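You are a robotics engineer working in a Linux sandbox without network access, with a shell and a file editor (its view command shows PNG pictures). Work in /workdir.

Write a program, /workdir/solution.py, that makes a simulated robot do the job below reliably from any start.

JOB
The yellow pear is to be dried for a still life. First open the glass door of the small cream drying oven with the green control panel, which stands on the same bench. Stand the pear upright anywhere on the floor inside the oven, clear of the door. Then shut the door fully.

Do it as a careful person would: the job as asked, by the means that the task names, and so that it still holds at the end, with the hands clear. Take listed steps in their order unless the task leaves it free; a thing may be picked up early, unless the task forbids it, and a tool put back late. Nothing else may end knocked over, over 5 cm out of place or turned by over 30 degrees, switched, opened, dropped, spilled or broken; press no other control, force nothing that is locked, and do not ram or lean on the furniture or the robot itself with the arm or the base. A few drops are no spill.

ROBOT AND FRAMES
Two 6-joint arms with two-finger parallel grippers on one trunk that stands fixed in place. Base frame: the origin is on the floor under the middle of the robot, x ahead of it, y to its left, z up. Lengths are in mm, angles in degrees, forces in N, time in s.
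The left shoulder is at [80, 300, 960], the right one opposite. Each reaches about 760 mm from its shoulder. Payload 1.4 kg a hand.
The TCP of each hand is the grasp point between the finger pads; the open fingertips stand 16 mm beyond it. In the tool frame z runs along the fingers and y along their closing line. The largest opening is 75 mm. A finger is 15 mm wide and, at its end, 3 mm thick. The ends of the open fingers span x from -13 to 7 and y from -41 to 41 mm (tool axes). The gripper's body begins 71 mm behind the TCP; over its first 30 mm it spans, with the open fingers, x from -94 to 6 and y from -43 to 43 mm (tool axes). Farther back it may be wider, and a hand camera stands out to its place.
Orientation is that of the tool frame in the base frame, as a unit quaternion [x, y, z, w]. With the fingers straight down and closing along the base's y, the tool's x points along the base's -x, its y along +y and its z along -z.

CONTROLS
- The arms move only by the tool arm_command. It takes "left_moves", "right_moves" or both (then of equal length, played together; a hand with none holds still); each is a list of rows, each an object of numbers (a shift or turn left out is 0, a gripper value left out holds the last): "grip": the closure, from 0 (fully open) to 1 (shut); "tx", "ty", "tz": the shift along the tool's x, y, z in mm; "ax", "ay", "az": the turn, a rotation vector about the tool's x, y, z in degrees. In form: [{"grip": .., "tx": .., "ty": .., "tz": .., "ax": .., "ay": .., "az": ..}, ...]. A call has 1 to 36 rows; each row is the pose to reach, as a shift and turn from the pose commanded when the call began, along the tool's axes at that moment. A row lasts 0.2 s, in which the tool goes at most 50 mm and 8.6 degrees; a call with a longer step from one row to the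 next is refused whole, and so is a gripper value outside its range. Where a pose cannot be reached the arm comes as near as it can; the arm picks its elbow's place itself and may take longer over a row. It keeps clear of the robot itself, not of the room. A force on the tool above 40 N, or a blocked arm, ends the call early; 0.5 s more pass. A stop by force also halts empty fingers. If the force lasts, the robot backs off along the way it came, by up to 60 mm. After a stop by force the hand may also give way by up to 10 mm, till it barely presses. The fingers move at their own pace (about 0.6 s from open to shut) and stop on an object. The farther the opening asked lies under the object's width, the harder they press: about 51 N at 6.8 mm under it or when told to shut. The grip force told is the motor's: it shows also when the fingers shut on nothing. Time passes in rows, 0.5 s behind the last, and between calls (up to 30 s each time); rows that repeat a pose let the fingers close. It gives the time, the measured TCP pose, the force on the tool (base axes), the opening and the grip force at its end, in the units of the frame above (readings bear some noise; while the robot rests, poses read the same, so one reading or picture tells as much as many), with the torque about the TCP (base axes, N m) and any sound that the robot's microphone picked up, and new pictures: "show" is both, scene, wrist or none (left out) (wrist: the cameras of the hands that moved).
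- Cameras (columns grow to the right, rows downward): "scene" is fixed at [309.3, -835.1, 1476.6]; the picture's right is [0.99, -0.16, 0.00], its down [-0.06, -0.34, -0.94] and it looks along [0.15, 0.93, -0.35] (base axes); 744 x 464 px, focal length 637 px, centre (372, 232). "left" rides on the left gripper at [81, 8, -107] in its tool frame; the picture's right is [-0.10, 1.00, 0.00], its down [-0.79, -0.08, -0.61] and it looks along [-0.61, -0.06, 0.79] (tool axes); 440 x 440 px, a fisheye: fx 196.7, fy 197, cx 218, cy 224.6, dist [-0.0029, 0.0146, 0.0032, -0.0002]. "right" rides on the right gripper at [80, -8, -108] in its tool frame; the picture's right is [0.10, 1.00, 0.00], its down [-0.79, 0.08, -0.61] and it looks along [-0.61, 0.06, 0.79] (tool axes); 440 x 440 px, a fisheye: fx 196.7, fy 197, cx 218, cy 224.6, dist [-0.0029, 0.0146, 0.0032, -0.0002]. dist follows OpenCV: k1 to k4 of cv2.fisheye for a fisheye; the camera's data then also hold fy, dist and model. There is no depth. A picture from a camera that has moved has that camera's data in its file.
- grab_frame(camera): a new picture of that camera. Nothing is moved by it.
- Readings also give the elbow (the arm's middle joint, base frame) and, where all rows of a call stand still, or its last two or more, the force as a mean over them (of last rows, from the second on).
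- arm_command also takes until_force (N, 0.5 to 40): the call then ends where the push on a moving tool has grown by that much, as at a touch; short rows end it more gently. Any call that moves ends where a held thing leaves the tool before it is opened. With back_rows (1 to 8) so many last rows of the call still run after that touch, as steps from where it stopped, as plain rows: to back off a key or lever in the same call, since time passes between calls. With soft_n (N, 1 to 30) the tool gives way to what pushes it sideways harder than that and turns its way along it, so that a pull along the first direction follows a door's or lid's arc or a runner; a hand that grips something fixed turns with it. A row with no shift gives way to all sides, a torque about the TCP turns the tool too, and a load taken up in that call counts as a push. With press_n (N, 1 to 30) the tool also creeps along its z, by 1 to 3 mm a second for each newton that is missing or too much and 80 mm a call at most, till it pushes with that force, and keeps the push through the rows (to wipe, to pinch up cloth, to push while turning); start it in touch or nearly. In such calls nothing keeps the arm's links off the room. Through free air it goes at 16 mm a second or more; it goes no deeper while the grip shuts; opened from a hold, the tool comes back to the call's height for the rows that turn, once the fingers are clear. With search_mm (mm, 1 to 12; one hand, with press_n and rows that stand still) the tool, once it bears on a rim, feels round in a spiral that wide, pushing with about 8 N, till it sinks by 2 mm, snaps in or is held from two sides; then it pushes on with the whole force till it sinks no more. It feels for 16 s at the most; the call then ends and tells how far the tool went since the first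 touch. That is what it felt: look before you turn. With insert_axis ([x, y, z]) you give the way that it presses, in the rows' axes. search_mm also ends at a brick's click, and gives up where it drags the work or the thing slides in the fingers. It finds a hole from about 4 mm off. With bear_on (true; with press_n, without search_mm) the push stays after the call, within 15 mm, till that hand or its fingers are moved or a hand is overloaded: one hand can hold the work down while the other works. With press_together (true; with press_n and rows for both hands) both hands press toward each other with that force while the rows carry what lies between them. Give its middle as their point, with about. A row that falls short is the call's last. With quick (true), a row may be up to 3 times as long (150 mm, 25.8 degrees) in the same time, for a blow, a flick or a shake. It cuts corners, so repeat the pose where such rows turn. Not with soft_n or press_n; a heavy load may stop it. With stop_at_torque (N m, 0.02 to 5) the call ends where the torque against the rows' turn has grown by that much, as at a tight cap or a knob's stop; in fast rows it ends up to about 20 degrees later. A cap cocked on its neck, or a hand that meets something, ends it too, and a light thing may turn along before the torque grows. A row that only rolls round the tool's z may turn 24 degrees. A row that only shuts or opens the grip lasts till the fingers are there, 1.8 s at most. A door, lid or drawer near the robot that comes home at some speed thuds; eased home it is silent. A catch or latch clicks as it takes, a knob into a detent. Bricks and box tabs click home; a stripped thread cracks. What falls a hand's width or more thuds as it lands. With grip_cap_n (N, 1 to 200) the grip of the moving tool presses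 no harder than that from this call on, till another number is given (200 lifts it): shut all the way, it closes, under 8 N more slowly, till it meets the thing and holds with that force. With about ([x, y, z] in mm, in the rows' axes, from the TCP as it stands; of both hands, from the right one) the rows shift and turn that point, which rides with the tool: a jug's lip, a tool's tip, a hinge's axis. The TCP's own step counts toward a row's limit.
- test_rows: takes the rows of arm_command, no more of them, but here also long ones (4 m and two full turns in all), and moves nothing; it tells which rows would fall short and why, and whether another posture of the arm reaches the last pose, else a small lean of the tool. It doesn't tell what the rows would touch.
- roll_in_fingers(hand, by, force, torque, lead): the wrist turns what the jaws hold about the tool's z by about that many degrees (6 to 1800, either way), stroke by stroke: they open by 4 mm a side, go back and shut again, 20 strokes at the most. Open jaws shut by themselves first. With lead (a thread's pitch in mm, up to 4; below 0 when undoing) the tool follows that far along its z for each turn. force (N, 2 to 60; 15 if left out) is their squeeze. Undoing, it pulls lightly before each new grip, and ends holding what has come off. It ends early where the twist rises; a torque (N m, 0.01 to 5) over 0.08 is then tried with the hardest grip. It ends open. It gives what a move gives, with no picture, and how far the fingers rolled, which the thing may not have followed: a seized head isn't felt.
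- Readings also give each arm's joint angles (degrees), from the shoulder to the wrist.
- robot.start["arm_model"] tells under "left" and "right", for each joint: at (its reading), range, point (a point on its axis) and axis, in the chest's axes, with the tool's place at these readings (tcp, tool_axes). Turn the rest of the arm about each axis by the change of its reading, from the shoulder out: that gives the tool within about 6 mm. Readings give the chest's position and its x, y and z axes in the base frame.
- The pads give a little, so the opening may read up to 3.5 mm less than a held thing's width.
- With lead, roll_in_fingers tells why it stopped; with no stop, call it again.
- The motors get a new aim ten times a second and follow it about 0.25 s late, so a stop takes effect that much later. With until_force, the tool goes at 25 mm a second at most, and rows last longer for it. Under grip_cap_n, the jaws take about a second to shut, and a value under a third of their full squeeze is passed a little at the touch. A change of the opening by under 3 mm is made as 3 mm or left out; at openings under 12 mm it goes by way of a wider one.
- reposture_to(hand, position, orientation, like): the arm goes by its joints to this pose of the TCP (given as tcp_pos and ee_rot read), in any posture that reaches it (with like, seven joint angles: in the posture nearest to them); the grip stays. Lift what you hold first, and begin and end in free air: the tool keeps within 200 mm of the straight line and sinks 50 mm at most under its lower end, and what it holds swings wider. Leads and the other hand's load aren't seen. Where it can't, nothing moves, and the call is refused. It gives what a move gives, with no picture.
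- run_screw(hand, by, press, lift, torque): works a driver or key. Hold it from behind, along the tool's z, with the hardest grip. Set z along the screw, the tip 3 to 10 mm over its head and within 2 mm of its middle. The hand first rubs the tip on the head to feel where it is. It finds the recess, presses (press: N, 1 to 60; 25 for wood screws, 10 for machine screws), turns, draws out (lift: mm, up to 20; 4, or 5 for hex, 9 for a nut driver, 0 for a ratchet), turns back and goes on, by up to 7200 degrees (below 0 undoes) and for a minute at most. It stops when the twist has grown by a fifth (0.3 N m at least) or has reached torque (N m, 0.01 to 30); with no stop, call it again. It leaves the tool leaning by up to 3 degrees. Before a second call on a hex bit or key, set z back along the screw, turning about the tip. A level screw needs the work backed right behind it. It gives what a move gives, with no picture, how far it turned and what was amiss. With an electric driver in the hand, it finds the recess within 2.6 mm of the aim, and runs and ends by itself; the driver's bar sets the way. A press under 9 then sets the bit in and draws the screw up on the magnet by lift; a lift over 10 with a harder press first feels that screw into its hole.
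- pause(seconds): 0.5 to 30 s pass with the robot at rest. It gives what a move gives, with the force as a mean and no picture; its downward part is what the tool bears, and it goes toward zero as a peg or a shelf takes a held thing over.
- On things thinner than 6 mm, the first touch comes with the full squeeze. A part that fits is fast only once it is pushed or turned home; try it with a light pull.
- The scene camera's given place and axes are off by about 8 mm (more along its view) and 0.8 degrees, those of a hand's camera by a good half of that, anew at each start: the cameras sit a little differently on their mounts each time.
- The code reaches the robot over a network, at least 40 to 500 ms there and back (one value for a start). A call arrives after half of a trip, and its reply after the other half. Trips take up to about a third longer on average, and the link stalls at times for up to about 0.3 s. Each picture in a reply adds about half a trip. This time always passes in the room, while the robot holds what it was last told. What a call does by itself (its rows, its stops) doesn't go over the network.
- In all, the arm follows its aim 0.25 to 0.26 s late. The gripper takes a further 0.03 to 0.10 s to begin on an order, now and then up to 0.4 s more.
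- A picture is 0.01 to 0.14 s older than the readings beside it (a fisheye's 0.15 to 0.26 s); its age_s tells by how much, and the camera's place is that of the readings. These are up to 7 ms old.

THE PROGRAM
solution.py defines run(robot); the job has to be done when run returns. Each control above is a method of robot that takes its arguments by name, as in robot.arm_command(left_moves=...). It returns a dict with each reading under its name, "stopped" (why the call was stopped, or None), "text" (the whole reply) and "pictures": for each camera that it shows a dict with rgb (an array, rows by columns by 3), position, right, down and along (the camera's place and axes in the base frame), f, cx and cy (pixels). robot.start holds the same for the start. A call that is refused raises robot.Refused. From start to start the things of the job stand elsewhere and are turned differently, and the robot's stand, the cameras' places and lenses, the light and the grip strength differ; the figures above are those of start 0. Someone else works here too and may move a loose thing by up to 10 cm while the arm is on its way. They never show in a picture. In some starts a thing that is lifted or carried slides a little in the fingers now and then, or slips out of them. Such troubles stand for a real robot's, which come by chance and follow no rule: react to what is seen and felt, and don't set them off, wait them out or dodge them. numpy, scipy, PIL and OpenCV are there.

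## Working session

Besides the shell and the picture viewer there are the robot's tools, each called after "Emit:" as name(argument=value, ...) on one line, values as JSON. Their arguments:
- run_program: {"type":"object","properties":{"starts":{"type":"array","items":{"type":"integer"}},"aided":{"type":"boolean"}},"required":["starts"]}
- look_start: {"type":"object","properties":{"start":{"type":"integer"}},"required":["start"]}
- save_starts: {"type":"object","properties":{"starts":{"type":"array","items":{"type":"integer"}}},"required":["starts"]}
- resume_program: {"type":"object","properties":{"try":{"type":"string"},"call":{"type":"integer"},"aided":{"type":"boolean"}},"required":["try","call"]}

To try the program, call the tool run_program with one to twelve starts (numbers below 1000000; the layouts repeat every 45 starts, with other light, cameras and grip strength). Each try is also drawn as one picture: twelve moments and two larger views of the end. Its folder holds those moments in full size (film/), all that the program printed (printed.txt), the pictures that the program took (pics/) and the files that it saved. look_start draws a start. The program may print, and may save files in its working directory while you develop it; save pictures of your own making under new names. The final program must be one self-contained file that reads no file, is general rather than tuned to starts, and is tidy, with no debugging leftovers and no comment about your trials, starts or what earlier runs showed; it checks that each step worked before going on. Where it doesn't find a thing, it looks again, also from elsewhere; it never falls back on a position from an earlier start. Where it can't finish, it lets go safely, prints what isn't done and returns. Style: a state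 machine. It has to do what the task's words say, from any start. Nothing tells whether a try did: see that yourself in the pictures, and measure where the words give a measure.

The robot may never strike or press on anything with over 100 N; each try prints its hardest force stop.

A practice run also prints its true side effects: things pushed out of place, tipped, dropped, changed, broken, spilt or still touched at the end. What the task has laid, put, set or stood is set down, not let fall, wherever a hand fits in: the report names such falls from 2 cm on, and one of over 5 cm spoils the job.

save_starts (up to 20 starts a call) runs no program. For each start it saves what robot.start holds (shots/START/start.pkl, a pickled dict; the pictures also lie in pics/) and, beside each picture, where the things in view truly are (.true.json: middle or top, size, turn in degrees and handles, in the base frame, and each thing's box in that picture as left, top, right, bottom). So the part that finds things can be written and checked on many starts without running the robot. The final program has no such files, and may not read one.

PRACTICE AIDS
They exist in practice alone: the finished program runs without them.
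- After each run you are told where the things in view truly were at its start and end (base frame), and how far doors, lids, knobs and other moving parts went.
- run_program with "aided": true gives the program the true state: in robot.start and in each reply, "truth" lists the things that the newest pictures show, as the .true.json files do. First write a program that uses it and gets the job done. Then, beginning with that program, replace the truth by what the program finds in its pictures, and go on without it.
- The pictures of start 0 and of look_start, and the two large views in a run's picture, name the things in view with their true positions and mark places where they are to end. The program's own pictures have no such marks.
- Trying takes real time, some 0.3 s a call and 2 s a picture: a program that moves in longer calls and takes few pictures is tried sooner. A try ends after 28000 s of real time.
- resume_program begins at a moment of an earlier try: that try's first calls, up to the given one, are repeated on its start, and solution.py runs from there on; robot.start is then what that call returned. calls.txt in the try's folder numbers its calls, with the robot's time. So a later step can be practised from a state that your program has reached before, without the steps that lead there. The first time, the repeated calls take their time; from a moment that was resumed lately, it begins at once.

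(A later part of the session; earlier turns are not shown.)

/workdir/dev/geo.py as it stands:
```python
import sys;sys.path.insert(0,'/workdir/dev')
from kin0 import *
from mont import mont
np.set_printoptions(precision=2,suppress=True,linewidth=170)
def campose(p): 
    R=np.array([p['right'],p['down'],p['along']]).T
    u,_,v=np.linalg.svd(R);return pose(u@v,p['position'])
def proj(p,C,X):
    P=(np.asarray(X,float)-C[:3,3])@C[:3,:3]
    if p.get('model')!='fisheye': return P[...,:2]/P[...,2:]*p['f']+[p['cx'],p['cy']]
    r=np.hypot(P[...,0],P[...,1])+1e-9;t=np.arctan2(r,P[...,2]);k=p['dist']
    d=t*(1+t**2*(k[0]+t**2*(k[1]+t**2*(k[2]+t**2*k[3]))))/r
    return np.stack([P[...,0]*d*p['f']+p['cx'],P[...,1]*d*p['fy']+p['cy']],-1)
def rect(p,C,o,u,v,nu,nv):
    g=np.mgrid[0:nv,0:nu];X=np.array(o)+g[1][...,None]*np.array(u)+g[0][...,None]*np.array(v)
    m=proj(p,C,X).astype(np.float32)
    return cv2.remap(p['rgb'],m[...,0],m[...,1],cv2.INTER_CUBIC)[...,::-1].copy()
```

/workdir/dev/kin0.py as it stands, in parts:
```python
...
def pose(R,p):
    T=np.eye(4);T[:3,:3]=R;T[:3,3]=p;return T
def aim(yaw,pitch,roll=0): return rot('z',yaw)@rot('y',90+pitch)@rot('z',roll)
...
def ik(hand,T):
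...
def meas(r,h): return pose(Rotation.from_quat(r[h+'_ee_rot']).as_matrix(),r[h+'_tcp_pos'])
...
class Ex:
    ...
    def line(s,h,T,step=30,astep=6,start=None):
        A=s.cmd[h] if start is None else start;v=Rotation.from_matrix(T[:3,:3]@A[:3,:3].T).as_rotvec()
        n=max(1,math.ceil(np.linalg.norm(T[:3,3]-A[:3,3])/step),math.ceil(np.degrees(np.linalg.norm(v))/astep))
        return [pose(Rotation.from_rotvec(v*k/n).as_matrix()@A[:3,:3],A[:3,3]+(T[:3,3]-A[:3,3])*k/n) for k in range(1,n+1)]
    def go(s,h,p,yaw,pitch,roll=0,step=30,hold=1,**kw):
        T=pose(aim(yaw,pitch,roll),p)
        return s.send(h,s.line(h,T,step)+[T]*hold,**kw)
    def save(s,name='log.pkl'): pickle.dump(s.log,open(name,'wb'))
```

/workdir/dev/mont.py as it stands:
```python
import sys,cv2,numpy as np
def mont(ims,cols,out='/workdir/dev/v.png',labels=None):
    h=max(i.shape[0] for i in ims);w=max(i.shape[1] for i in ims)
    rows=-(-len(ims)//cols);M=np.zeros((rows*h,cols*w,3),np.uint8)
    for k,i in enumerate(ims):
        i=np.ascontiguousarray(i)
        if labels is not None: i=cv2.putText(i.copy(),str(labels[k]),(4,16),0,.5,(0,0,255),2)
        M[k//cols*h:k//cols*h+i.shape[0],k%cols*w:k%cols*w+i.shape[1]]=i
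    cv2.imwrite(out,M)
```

View /workdir/dev/v.png

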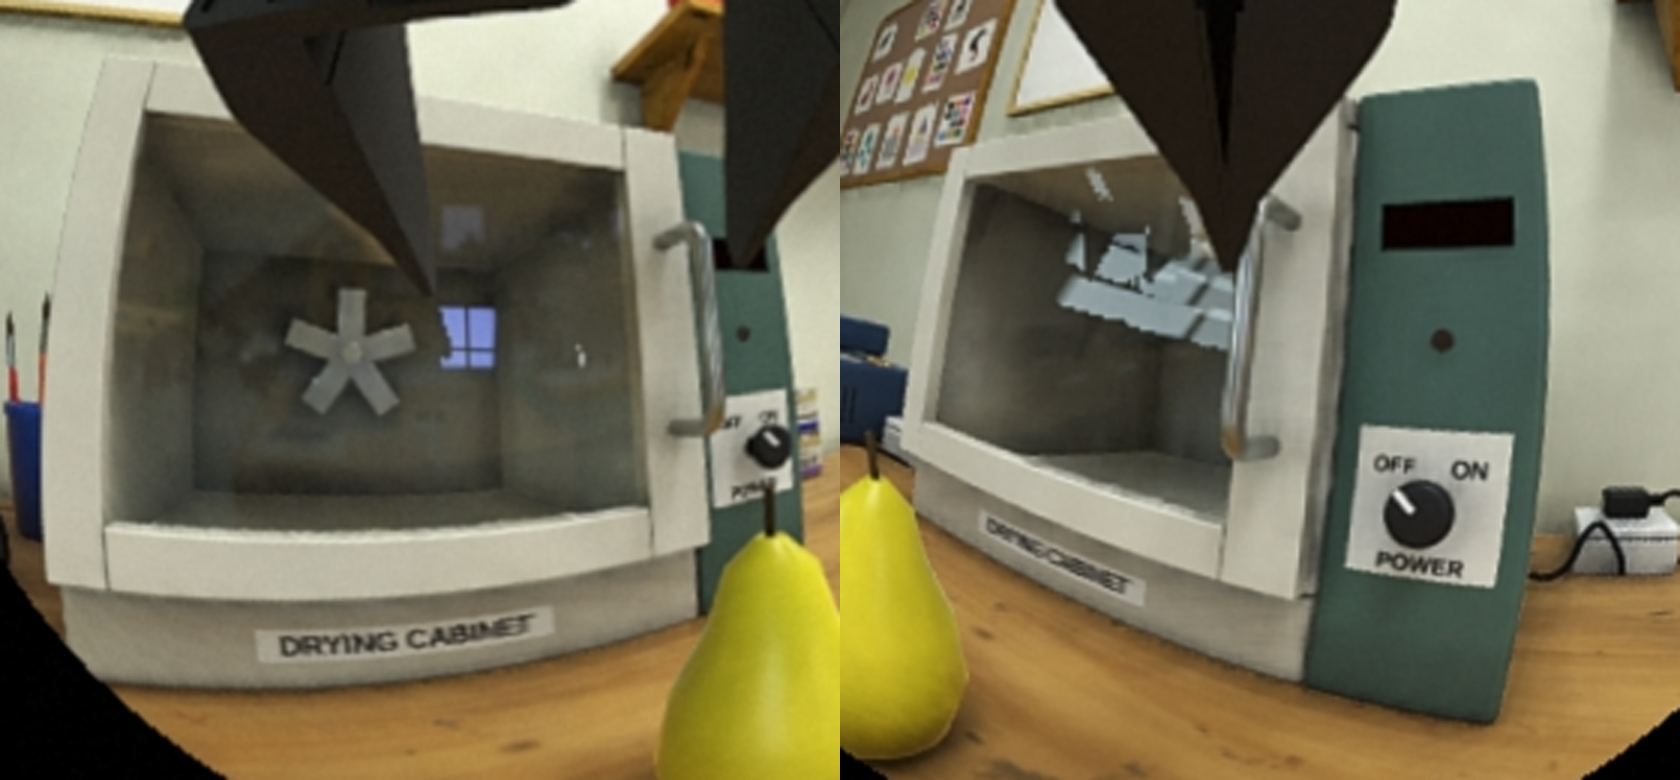

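```bash
cd /workdir; cat > dev/ba.py <<'E'
from geo import *
from scipy.optimize import least_squares
L={l['tag']:l for l in pickle.load(open('/workdir/runs/004_start0/log.pkl','rb'))}
P0=dict(dx=0,y0=0,W=316,zb=50,zt=290,fw=30,gy=-318,d0=-333,d1=-393,dz0=210,dz1=230,l0=-328,l1=-398,lz0=65,lz1=135,hz0=115,hz1=225)
def pts(P):
    globals().update(P)
    v3=[((106,57),(dx,y0,zt)),((47,581),(dx,y0,zb)),((709,543),(dx,-W,zb)),((673,133),(dx,-W,zt)),((146,111),(dx,y0-fw,zt-fw)),((104,527),(dx,y0-fw,zb+fw)),((648,514),(dx,-W+fw,zb+fw)),((621,169),(dx,-W+fw,zt-fw)),((76,678),(16,2,0)),((698,616),(16,gy,0)),((351,351),(282,-158,180)),((769,447),(-2,-363,100)),((660,242),(dx,-296,hz1)),((675,428),(dx,-296,hz0))]
    r3=[((1362,98),(16,gy,290)),((1537,80),(16,-408,290)),((1305,682),(16,gy,0)),((1497,724),(16,-408,0)),((1383,205),(15,d0,dz1)),((1513,198),(15,d1,dz1)),((1513,246),(15,d1,dz0)),((1382,250),(15,d0,dz0)),((1360,425),(16,l0,lz1)),((1515,434),(16,l1,lz1)),((1497,588),(16,l1,lz0)),((1344,568),(16,l0,lz0)),((1299,600),(dx,-W,zb)),((953,149),(dx,y0,zt)),((900,445),(dx,y0,zb)),((964,180),(dx,y0-fw,zt-fw)),((920,425),(dx,y0-fw,zb+fw)),((1224,524),(dx,-W+fw,zb+fw)),((1416,514),(-2,-363,100)),((1295,217),(dx,-296,hz1)),((1273,446),(dx,-296,hz0))]
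    return v3,r3
def un(uv,off,x0): 
    uv=np.array(uv,float);return 439-((uv-[off,0]+.5)/3-.5+[x0,150])
O=np.array([684,278,880.])
def res(x):
    P=dict(zip(P0,x[12:]));out=[]
    for k,(tag,pp,off,x0) in enumerate(zip(('v3','r3'),pts(P),(0,840),(30,90))):
        p=L[tag]['r']['pictures'][L[tag]['hand']];C=campose(p);d=x[6*k:6*k+6]
        C=pose(Rotation.from_rotvec(d[3:],degrees=True).as_matrix()@C[:3,:3],C[:3,3]+d[:3]-O)
        out.append((proj(p,C,[b for a,b in pp])-un([a for a,b in pp],off,x0)).ravel())
    return np.concatenate(out+[(x[12:]-list(P0.values()))/30])
r=least_squares(res,np.r_[np.zeros(12),list(P0.values())],loss='soft_l1',f_scale=.5)
print(r.x[:12]);print(dict(zip(P0,r.x[12:].round(1).tolist())));print(r.fun[:70].reshape(-1,2).T)
ims=[]
for k,tag in enumerate(('v3','r3')):
    p=L[tag]['r']['pictures'][L[tag]['hand']];C=campose(p);d=r.x[6*k:6*k+6]
    C=pose(Rotation.from_rotvec(d[3:],degrees=True).as_matrix()@C[:3,:3],C[:3,3]+d[:3]-O)
    ims.append(rect(p,C,(16*k,20,310),(0,-2/3,0),(0,0,-2/3),690,500))
mont(ims,2)
E
cd dev; python3 ba.py
```

```text
[-16.37  -0.97  15.73  -3.23  -2.21   1.03   1.45  -1.83   5.35  -1.18  -1.11   2.02]
{'dx': -2.5, 'y0': 2.4, 'W': 307.8, 'zb': 51.1, 'zt': 288.9, 'fw': 28.7, 'gy': -319.3, 'd0': -332.7, 'd1': -392.8, 'dz0': 211.1, 'dz1': 232.5, 'l0': -328.7, 'l1': -396.5, 'lz0': 65.5, 'lz1': 132.1, 'hz0': 119.9, 'hz1': 222.4}
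[[ 0.03 -0.05  3.33  2.47  0.74 -0.29 -1.23 -2.54 -0.07 -0.07 -0.39  0.27 -0.07  0.09  0.38  0.27 -0.2   0.26 -0.15  0.18 -0.18  0.15 -0.18 -0.17  0.18  0.15  6.47
   0.04  0.26 -0.05 -0.67 -1.61 -1.68  0.05  0.05]
 [ 1.5  -0.87 -1.61  0.01 -0.2   0.52  2.34 -0.99  0.23 -0.59 -0.29  0.09  0.8   0.05  0.09  0.03 -1.29 -0.09  0.08 -0.09 -0.04  0.05  0.05 -0.08 -0.1   0.16  0.53
   0.29 -1.03  0.12  1.6  -0.49  0.6  -0.46 -0.05]]
```

```bash
cd /workdir/dev; python3 - <<'E'
from geo import *
ims=[]
for s,h in ((20,'left'),(8,'right'),(5,'left'),(18,'left')):
    st=pickle.load(open(f'../shots/{s}/start.pkl','rb'));p=st['pictures']['scene'];T=meas(st,h)
    R=T[:3,:3];sc=.8
    im=rect(p,campose(p),T[:3,3]+R@[-170,0,-380],R@[sc,0,0],R@[0,0,sc],380,530)
    im=(255*(im/255.)**.55).astype(np.uint8)
    for x in range(-150,130,50): cv2.line(im,(int((x+170)/sc),0),(int((x+170)/sc),530),(0,0,255) if x==0 else (255,150,0),1)
    for z in range(-350,50,50): cv2.line(im,(0,int((z+380)/sc)),(380,int((z+380)/sc)),(0,0,255) if z==0 else (255,150,0),1)
    cv2.circle(im,(int(251/sc),int(273/sc)),3,(0,255,0),-1)
    ims.append(im)
mont(ims,4)
E
```

```text
(no output)
```

View /workdir/dev/v.png

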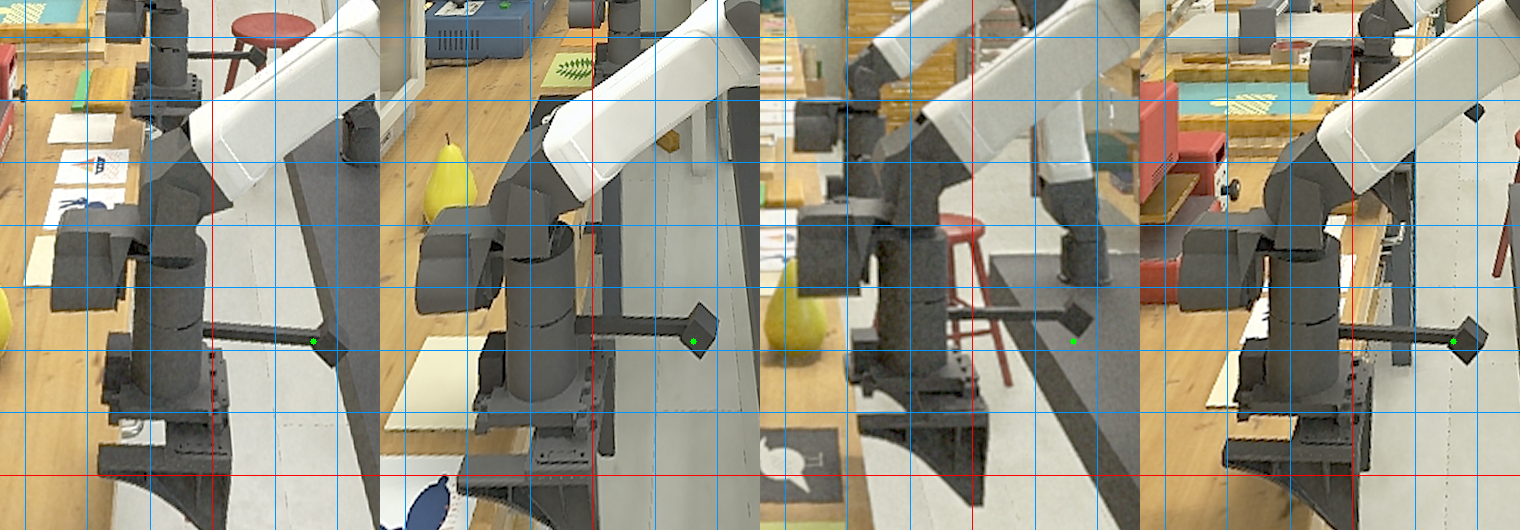

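```bash
cd /workdir/dev; cat > trk.py <<'E'
from geo import *
from scipy.ndimage import map_coordinates
from scipy.optimize import least_squares
PAR=dict(xo=0,xi=14,y0=0,y1=-312,zb=51,zt=289,w0=-28,w1=-282,wz0=80,wz1=260,g0=-319,d0=-333,d1=-393,dz0=211,dz1=232,l0=-329,l1=-397,lz0=65.5,lz1=132,ex=-300,g1=-408,gz=290,fz=0)
def edges(P,c):
    g=type('P',(),P);E=[]
    def add(name,a,b,up,ch,n):E.append((name,np.array(a,float),np.array(b,float),np.array(up,float),ch,n))
    Y,Z=np.array([0,1,0]),np.array([0,0,1])
    def box(name,x,y0,y1,z0,z1,s,ch,ny,nz):
        add(name+'L',(x,y0,z0),(x,y0,z1),-s*Y,ch,nz);add(name+'R',(x,y1,z0),(x,y1,z1),s*Y,ch,nz)
        add(name+'B',(x,y0,z0),(x,y1,z0),s*Z,ch,ny);add(name+'T',(x,y0,z1),(x,y1,z1),-s*Z,ch,ny)
    box('disp',15,g.d0,g.d1,g.dz0,g.dz1,-1,0,6,3)
    box('lab',16,g.l0,g.l1,g.lz0,g.lz1,1,0,7,7)
    add('panB',(16,g.g0,g.fz),(16,-408,g.fz),-Z,1,8)
    add('plinthB',(16,0,g.fz),(16,g.g0,g.fz),-Z,1,24)
    if c[2]<290: add('panT',(16,g.g0,g.gz),(16,-408,g.gz),Z,0,8)
    if c[1]>-408: add('panR',(16,g.g1,0),(16,g.g1,290),-Y,0,20)
    else: add('sideB',(16,g.g1,g.fz),(316,g.g1,g.fz),-Z,1,12)
    if c[1]<2: add('plinthL',(16,2,0),(16,2,50),Y,1,4)
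    add('panL',(16,g.g0,0),(16,g.g0,48),Y,0,4)
    if c[1]>-300: add('doorR',(g.xo,g.y1,g.zb),(g.xo,g.y1,g.zt),Y,0,16)
    else: add('panL2',(16,g.g0,50),(16,g.g0,290),Y,0,16)
    add('doorB',(g.xo,g.y0,g.zb),(g.xo,g.y1,g.zb),Z,0,20)
    add('winT',(g.xo,g.w0,g.wz1),(g.xo,g.w1,g.wz1),Z,0,16)
    x=g.xi if c[2]>80 else g.xo
    add('winB',(x,g.w0,g.wz0),(x,g.w1,g.wz0),-Z,0,16)
    x=g.xi if c[1]<-28 else g.xo
    add('winL',(x,g.w0,g.wz0),(x,g.w0,g.wz1),Y,0,12)
    x=g.xi if c[1]>-282 else g.xo
    add('winR',(x,g.w1,g.wz0),(x,g.w1,g.wz1),-Y,0,12)
    return E
def samples(P,c):
    X=[];T=[];U=[];C=[];N=[]
    for name,a,b,up,ch,n in edges(P,c):
        for t in (np.arange(n)+1)/(n+1):
            X.append(a+(b-a)*t);T.append((b-a)/np.linalg.norm(b-a));U.append(up);C.append(ch);N.append(name)
    return map(np.array,(X,T,U,C,N))
def chans(p):
    f=cv2.GaussianBlur(p['rgb'].astype(np.float32),(0,0),.6);s=f.sum(2)+30
    return np.array([f.mean(2)/f.mean(2)[f.mean(2)>30].mean()/.3,(f[...,0]-f[...,2])/s/.12])
def blocked(p):
    f=cv2.GaussianBlur(p['rgb'].astype(np.float32),(0,0),1)
    dark=(f.max(2)<52).astype(np.uint8);dark=cv2.morphologyEx(dark,cv2.MORPH_OPEN,np.ones((3,3)))
    n,lab=cv2.connectedComponents(dark);m=np.isin(lab,[lab[430,220],lab[2,2]])&(dark>0)
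    yel=(f[...,1]>.78*f[...,0])&(f[...,2]<.42*f[...,1])&(f[...,0]>60)
    return cv2.dilate((m|yel).astype(np.uint8),np.ones((7,7)))
def match(p,C,ch,blk,X,T,U,K,rng):
    u=proj(p,C,X);t=proj(p,C,X+T)-u;t/=np.linalg.norm(t,axis=1)[:,None]
    n=t[:,::-1]*[1,-1];n*=np.sign(((proj(p,C,X+U)-u)*n).sum(1))[:,None]
    s=np.arange(-rng-1,rng+1.01,.5)
    G=u[:,None,None]+n[:,None,None]*s[None,:,None,None]+t[:,None,None]*np.array([-1.5,0,1.5])[None,None,:,None]
    v=map_coordinates(ch,[np.broadcast_to(K[:,None,None],G.shape[:3]),G[...,1],G[...,0]],order=1,mode='nearest').mean(2)
    b=map_coordinates(blk,[G[:,:,1,1],G[:,:,1,0]],order=0,cval=1)
    d=v[:,4:]-v[:,:-4];s=s[2:-2];d[b[:,2:-2]>0]=0
    peak=np.zeros_like(d,bool);peak[:,1:-1]=(d[:,1:-1]>=d[:,2:])&(d[:,1:-1]>d[:,:-2])
    sc=np.where(peak,np.tanh(d)*np.exp(-.5*(s/rng)**2),0);i=sc.argmax(1).clip(1,len(s)-2);r=np.arange(len(i))
    a,m,c=d[r,i-1],d[r,i],d[r,i+1];off=s[i]+.25*(a-c)/np.minimum(a-2*m+c,-1e-6)
    ok=(sc[r,i]>.15)&(a>0)&(c>0)
    return u+n*np.where(ok,off,0)[:,None],n,ok
def move(C,d): return pose(Rotation.from_rotvec(d[3:],degrees=True).as_matrix()@C[:3,:3],C[:3,3]+d[:3])
def track(p,C0,P,coarse=True):
    ch=chans(p);blk=blocked(p);X,T,U,K,N=samples(P,C0[:3,3]);d=np.zeros(6)
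    if coarse:
        g=np.array([np.gradient(cv2.GaussianBlur(c,(0,0),2.)) for c in ch])*(1-blk)
        u=proj(p,C0,X);t=proj(p,C0,X+T)-u;t/=np.linalg.norm(t,axis=1)[:,None]
        n=t[:,::-1]*[1,-1];n*=np.sign(((proj(p,C0,X+U)-u)*n).sum(1))[:,None]
        best=-9
        A=np.stack(np.meshgrid(np.arange(-6,6.1,2),np.arange(-8,8.1,1),np.arange(-8,8.1,1)),-1).reshape(-1,3)
        Rs=Rotation.from_rotvec(A,degrees=True).as_matrix()
        V=np.einsum('nk,akj->anj',X-C0[:3,3],Rs)+C0[:3,3]
        w=proj(p,C0,V).round().astype(int).clip(0,439)
        sc=np.tanh(4*(g[K,1,w[...,1],w[...,0]]*n[:,0]+g[K,0,w[...,1],w[...,0]]*n[:,1])).mean(1)
        d[3:]=A[sc.argmax()]
    for rng in (8,6,4,3,2,2):
        C=move(C0,d);X,T,U,K,N=samples(P,C[:3,3]);q,n,ok=match(p,C,ch,blk,X,T,U,K,rng)
        f=lambda d:np.r_[((proj(p,move(C0,d),X)-q)*n).sum(1)[ok],d/[20,20,20,5,5,5]]
        d=least_squares(f,d,loss='cauchy',f_scale=rng/4).x
    return move(C0,d),d,(X,q,n,ok,N)
def draw(p,C,m,z=2):
    X,q,n,ok,N=m;im=cv2.resize(p['rgb'][...,::-1],None,fx=z,fy=z,interpolation=cv2.INTER_CUBIC)
    for u,o in zip(proj(p,C,X),ok): cv2.circle(im,tuple(((u+.5)*z-.5).round().astype(int)),1,(0,255,0) if o else (0,0,255),-1)
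    return im[::-1,::-1] if p.get('model')=='fisheye' else im
if __name__=='__main__':
    L=pickle.load(open('/workdir/runs/004_start0/log.pkl','rb'));O=pose(np.eye(3),[-684,-278,-880]);ims=[]
    for l in L:
        p=l['r'].get('pictures',{}).get(l['hand'])
        if p is None: continue
        C,d,m=track(p,O@campose(p),PAR);e=((proj(p,C,m[0])-m[1])*m[2]).sum(1)[m[3]]
        print(l['tag'],d,m[3].mean().round(2),e.std().round(2));ims.append(draw(p,C,m)[250:780,150:700])
    mont(ims[:6]+ims[6:],3)
E
python3 trk.py
```

```text
v1 [ 2.72  1.09 28.92 -2.42 -0.34  1.43] 0.69 0.52
v2 [-12.89  -3.1   16.15  -3.05  -2.35   1.17] 0.82 0.65
v3 [-13.25  -5.59  18.72  -3.    -1.49   1.28] 0.67 0.76
v4 [-10.35  13.    12.56  -3.85  -2.3   -2.95] 0.56 0.6
v5 [-10.33  -2.64  12.24  -2.74  -2.89   1.07] 0.74 0.66
v6 [-5.24  0.59  7.24 -1.18 -3.51  1.86] 0.81 0.58
r1 [ 0.97  2.62  7.27 -0.64 -0.47  1.55] 0.85 0.54
r2 [ 3.19  0.37  9.44 -1.25 -0.42  1.48] 0.75 0.48
r3 [ 2.25  1.04  7.63 -1.41 -0.58  1.31] 0.92 0.46
```

View /workdir/dev/v.png

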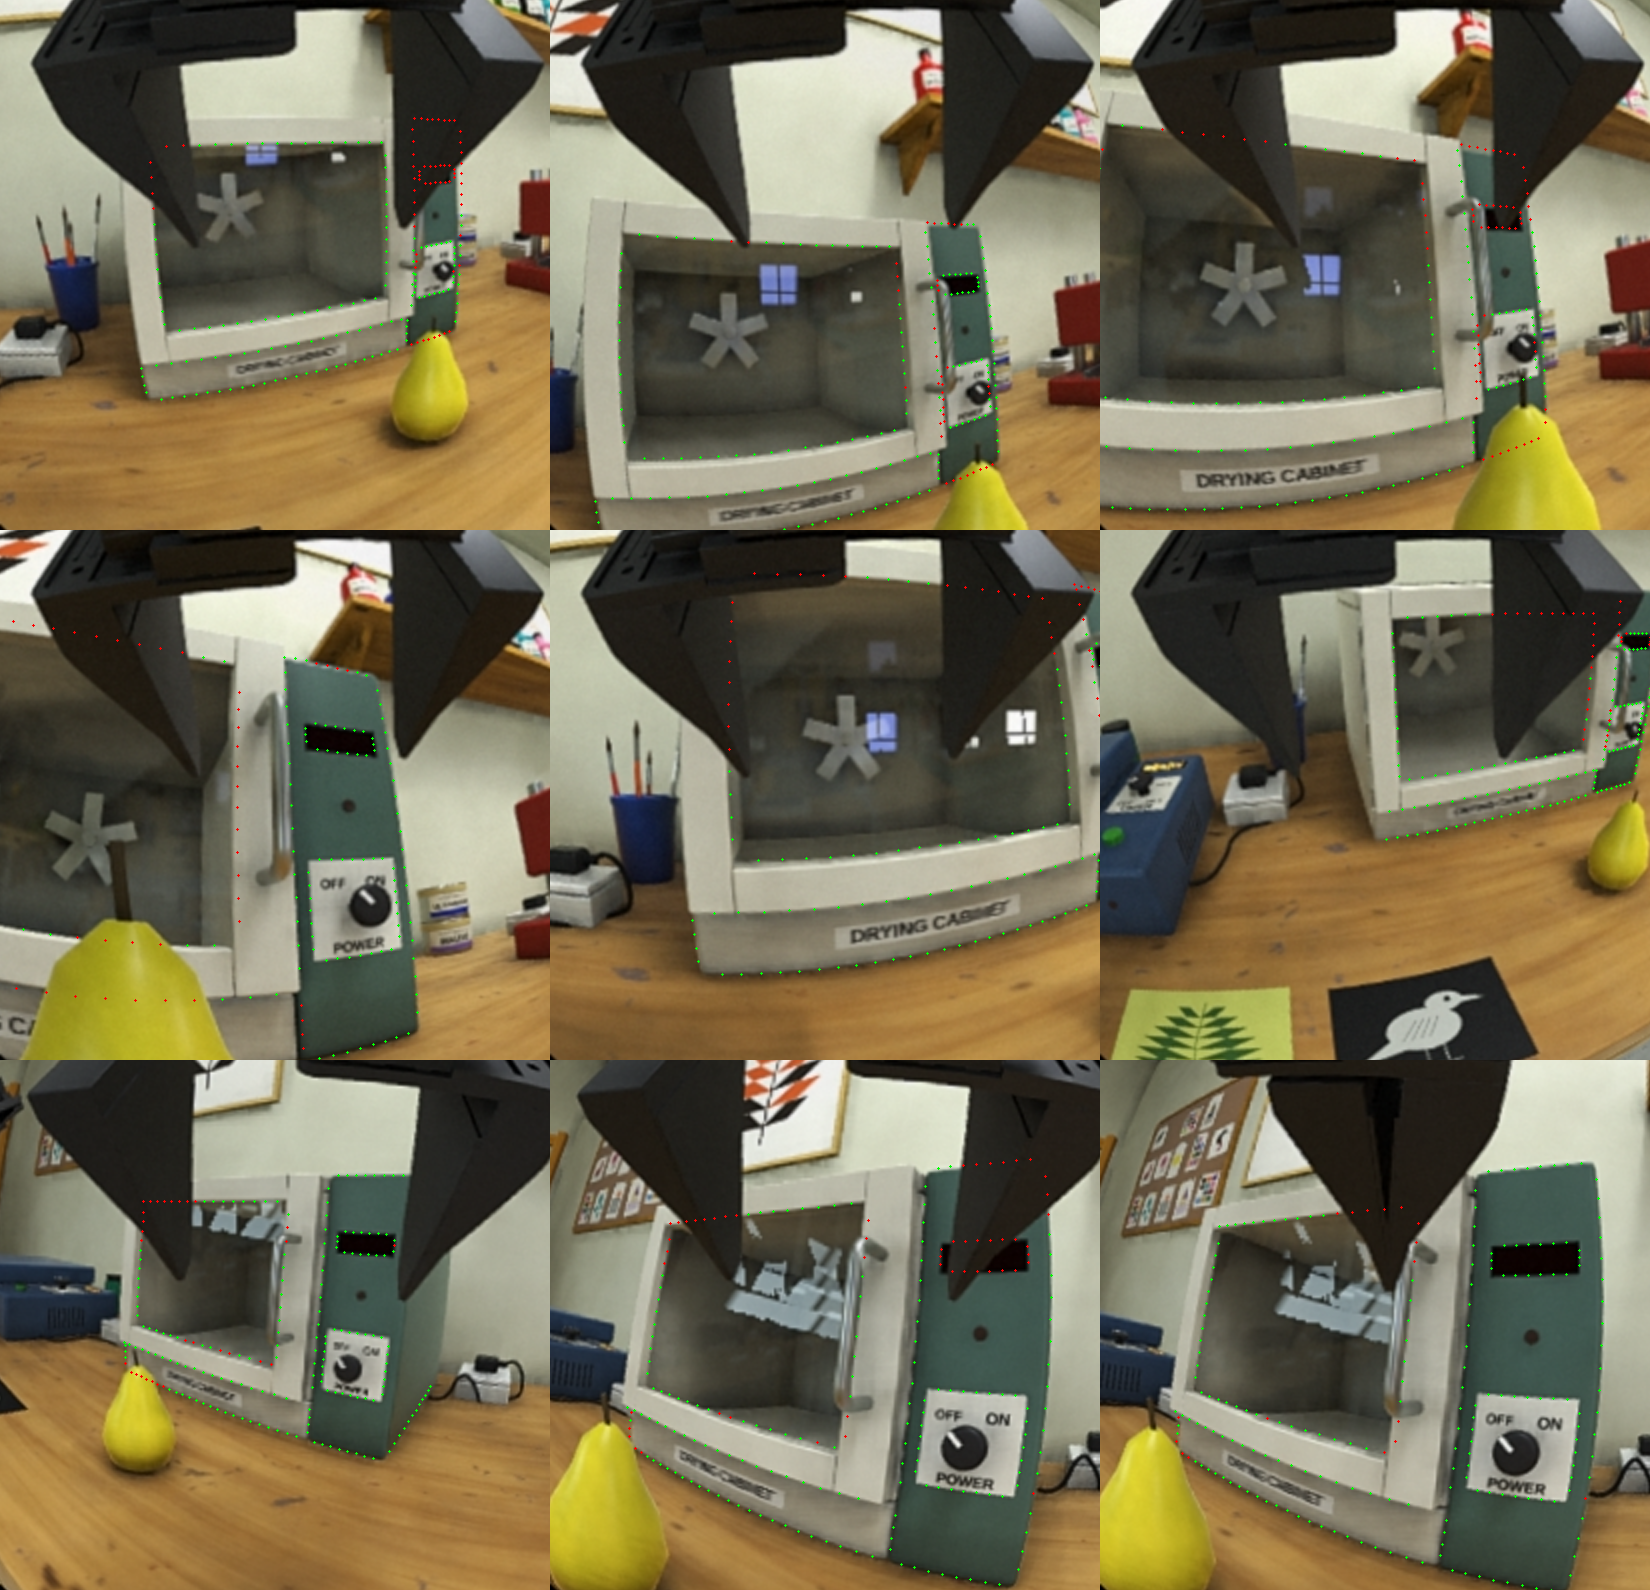

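```bash
cd /workdir; cat > dev/e2.py <<'E'
def run(robot):
    e=Ex(robot)
    k=dict(hold=3,show='wrist')
    e.go('left',(300,300,1000),0,75,tag='up')
    e.go('right',(300,-300,1000),0,75,tag='up')
    e.go('left',(370,280,1130),-10,40,tag='l0',**k)
    e.go('left',(470,300,1150),-5,20,tag='l1',**k)
    e.go('left',(600,330,1130),-15,15,tag='l2',**k)
    e.go('left',(620,220,1100),-10,10,tag='l3',**k)
    e.go('left',(620,120,1120),-30,10,tag='l4',**k)
    e.go('left',(600,20,1140),-10,15,tag='l5',**k)
    e.go('left',(560,-50,1130),-25,20,20,tag='l6',**k)
    e.go('left',(480,50,1200),0,30,-20,tag='l7',**k)
    e.go('left',(400,120,1120),-45,35,tag='l8',**k)
    e.go('right',(370,-280,1130),10,40,tag='r0',**k)
    e.go('right',(400,-100,1130),70,35,tag='g0',**k)
    e.go('left',(430,90,1120),0,30,tag='l9',**k)
    e.go('right',(400,-60,1130),75,35,tag='g1',**k)
    e.go('left',(430,110,1120),0,30,80,tag='l10',**k)
    e.go('right',(400,-60,1130),75,35,tag='g2',**k)
    e.go('left',(430,110,1120),0,30,80,grip=1,tag='l11',**k)
    e.go('right',(400,-60,1130),75,35,tag='g3',**k)
    e.go('left',(370,280,1130),-10,40,tag='l0',**k)
    e.go('right',(480,-120,1150),20,20,tag='r1',**k)
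    e.go('right',(610,-130,1100),20,15,tag='r2',**k)
    e.go('right',(600,-30,1130),30,10,tag='r3',**k)
    e.go('right',(560,50,1140),10,15,tag='r4',**k)
    e.go('right',(600,-220,1100),30,20,tag='r5',**k)
    e.save()
E
cat dev/kin0.py dev/e2.py > solution.py
python3 - <<'E'
import sys,re;sys.path.insert(0,'/workdir/dev')
from geo import *
for m in re.finditer(r"e.go\(('\w+',\([^)]*\)[-\d,]*)",open('/workdir/dev/e2.py').read()):
    h,p,*a=eval(m.group(1));print(h,p,a,ik(h,pose(aim(*a),p)))
E
```

```text
left (300, 300, 1000) [0, 75] [ -0.   -11.08 109.29  66.8   90.    -0.  ]
right (300, -300, 1000) [0, 75] [  0.   -11.08 109.29  66.8   90.     0.  ]
left (370, 280, 1130) [-10, 40] [  0.75 -20.09  97.84  52.61  82.93  -5.97]
left (470, 300, 1150) [-5, 20] [ -2.62 -14.33 104.81  19.69  82.85  -2.62]
left (600, 330, 1130) [-15, 15] [-9.84 12.97 86.41  7.06 66.06 -6.83]
left (620, 220, 1100) [-10, 10] [  7.42  14.57  96.13 -10.68  87.46  -0.45]
left (620, 120, 1120) [-30, 10] [13.49 20.36 83.84 -3.78 73.75 -2.95]
left (600, 20, 1140) [-10, 15] [ 32.88  29.82  60.85  15.55 112.06   6.23]
left (560, -50, 1130) [-25, 20, 20] [ 39.76  32.79  54.89  22.95 103.86 -14.85]
left (480, 50, 1200) [0, 30, -20] [ 38.38  23.2   41.14  62.03 122.53  41.6 ]
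left (400, 120, 1120) [-45, 35] [ 21.22  -8.49  94.88  41.03  70.71 -14.19]
right (370, -280, 1130) [10, 40] [  0.75 -20.09  97.84  52.61  82.93  -5.97]
right (400, -100, 1130) [70, 35] [ 17.58   3.04  78.94  56.97  49.52 -36.7 ]
left (430, 90, 1120) [0, 30] [ 40.26   0.31  89.25  37.56 124.03  22.95]
right (400, -60, 1130) [75, 35] [ 23.1    7.84  73.7   57.08  49.87 -36.18]
left (430, 110, 1120) [0, 30, 80] [ 45.44   0.05  96.24  33.15 128.1  -53.08]
right (400, -60, 1130) [75, 35] [ 23.1    7.84  73.7   57.08  49.87 -36.18]
left (430, 110, 1120) [0, 30, 80] [ 45.44   0.05  96.24  33.15 128.1  -53.08]
right (400, -60, 1130) [75, 35] [ 23.1    7.84  73.7   57.08  49.87 -36.18]
left (370, 280, 1130) [-10, 40] [  0.75 -20.09  97.84  52.61  82.93  -5.97]
right (480, -120, 1150) [20, 20] [24.63 -4.48 96.71 17.83 94.35  1.59]
right (610, -130, 1100) [20, 15] [16.19 18.33 86.76 -0.06 86.32 -0.99]
right (600, -30, 1130) [30, 10] [25.37 23.   78.01 -0.98 85.44 -0.81]
right (560, 50, 1140) [10, 15] [ 42.55  33.51  54.65  19.48 121.31   9.38]
right (600, -220, 1100) [30, 20] [  1.29  17.1   83.42  12.02  63.16 -10.61]
```

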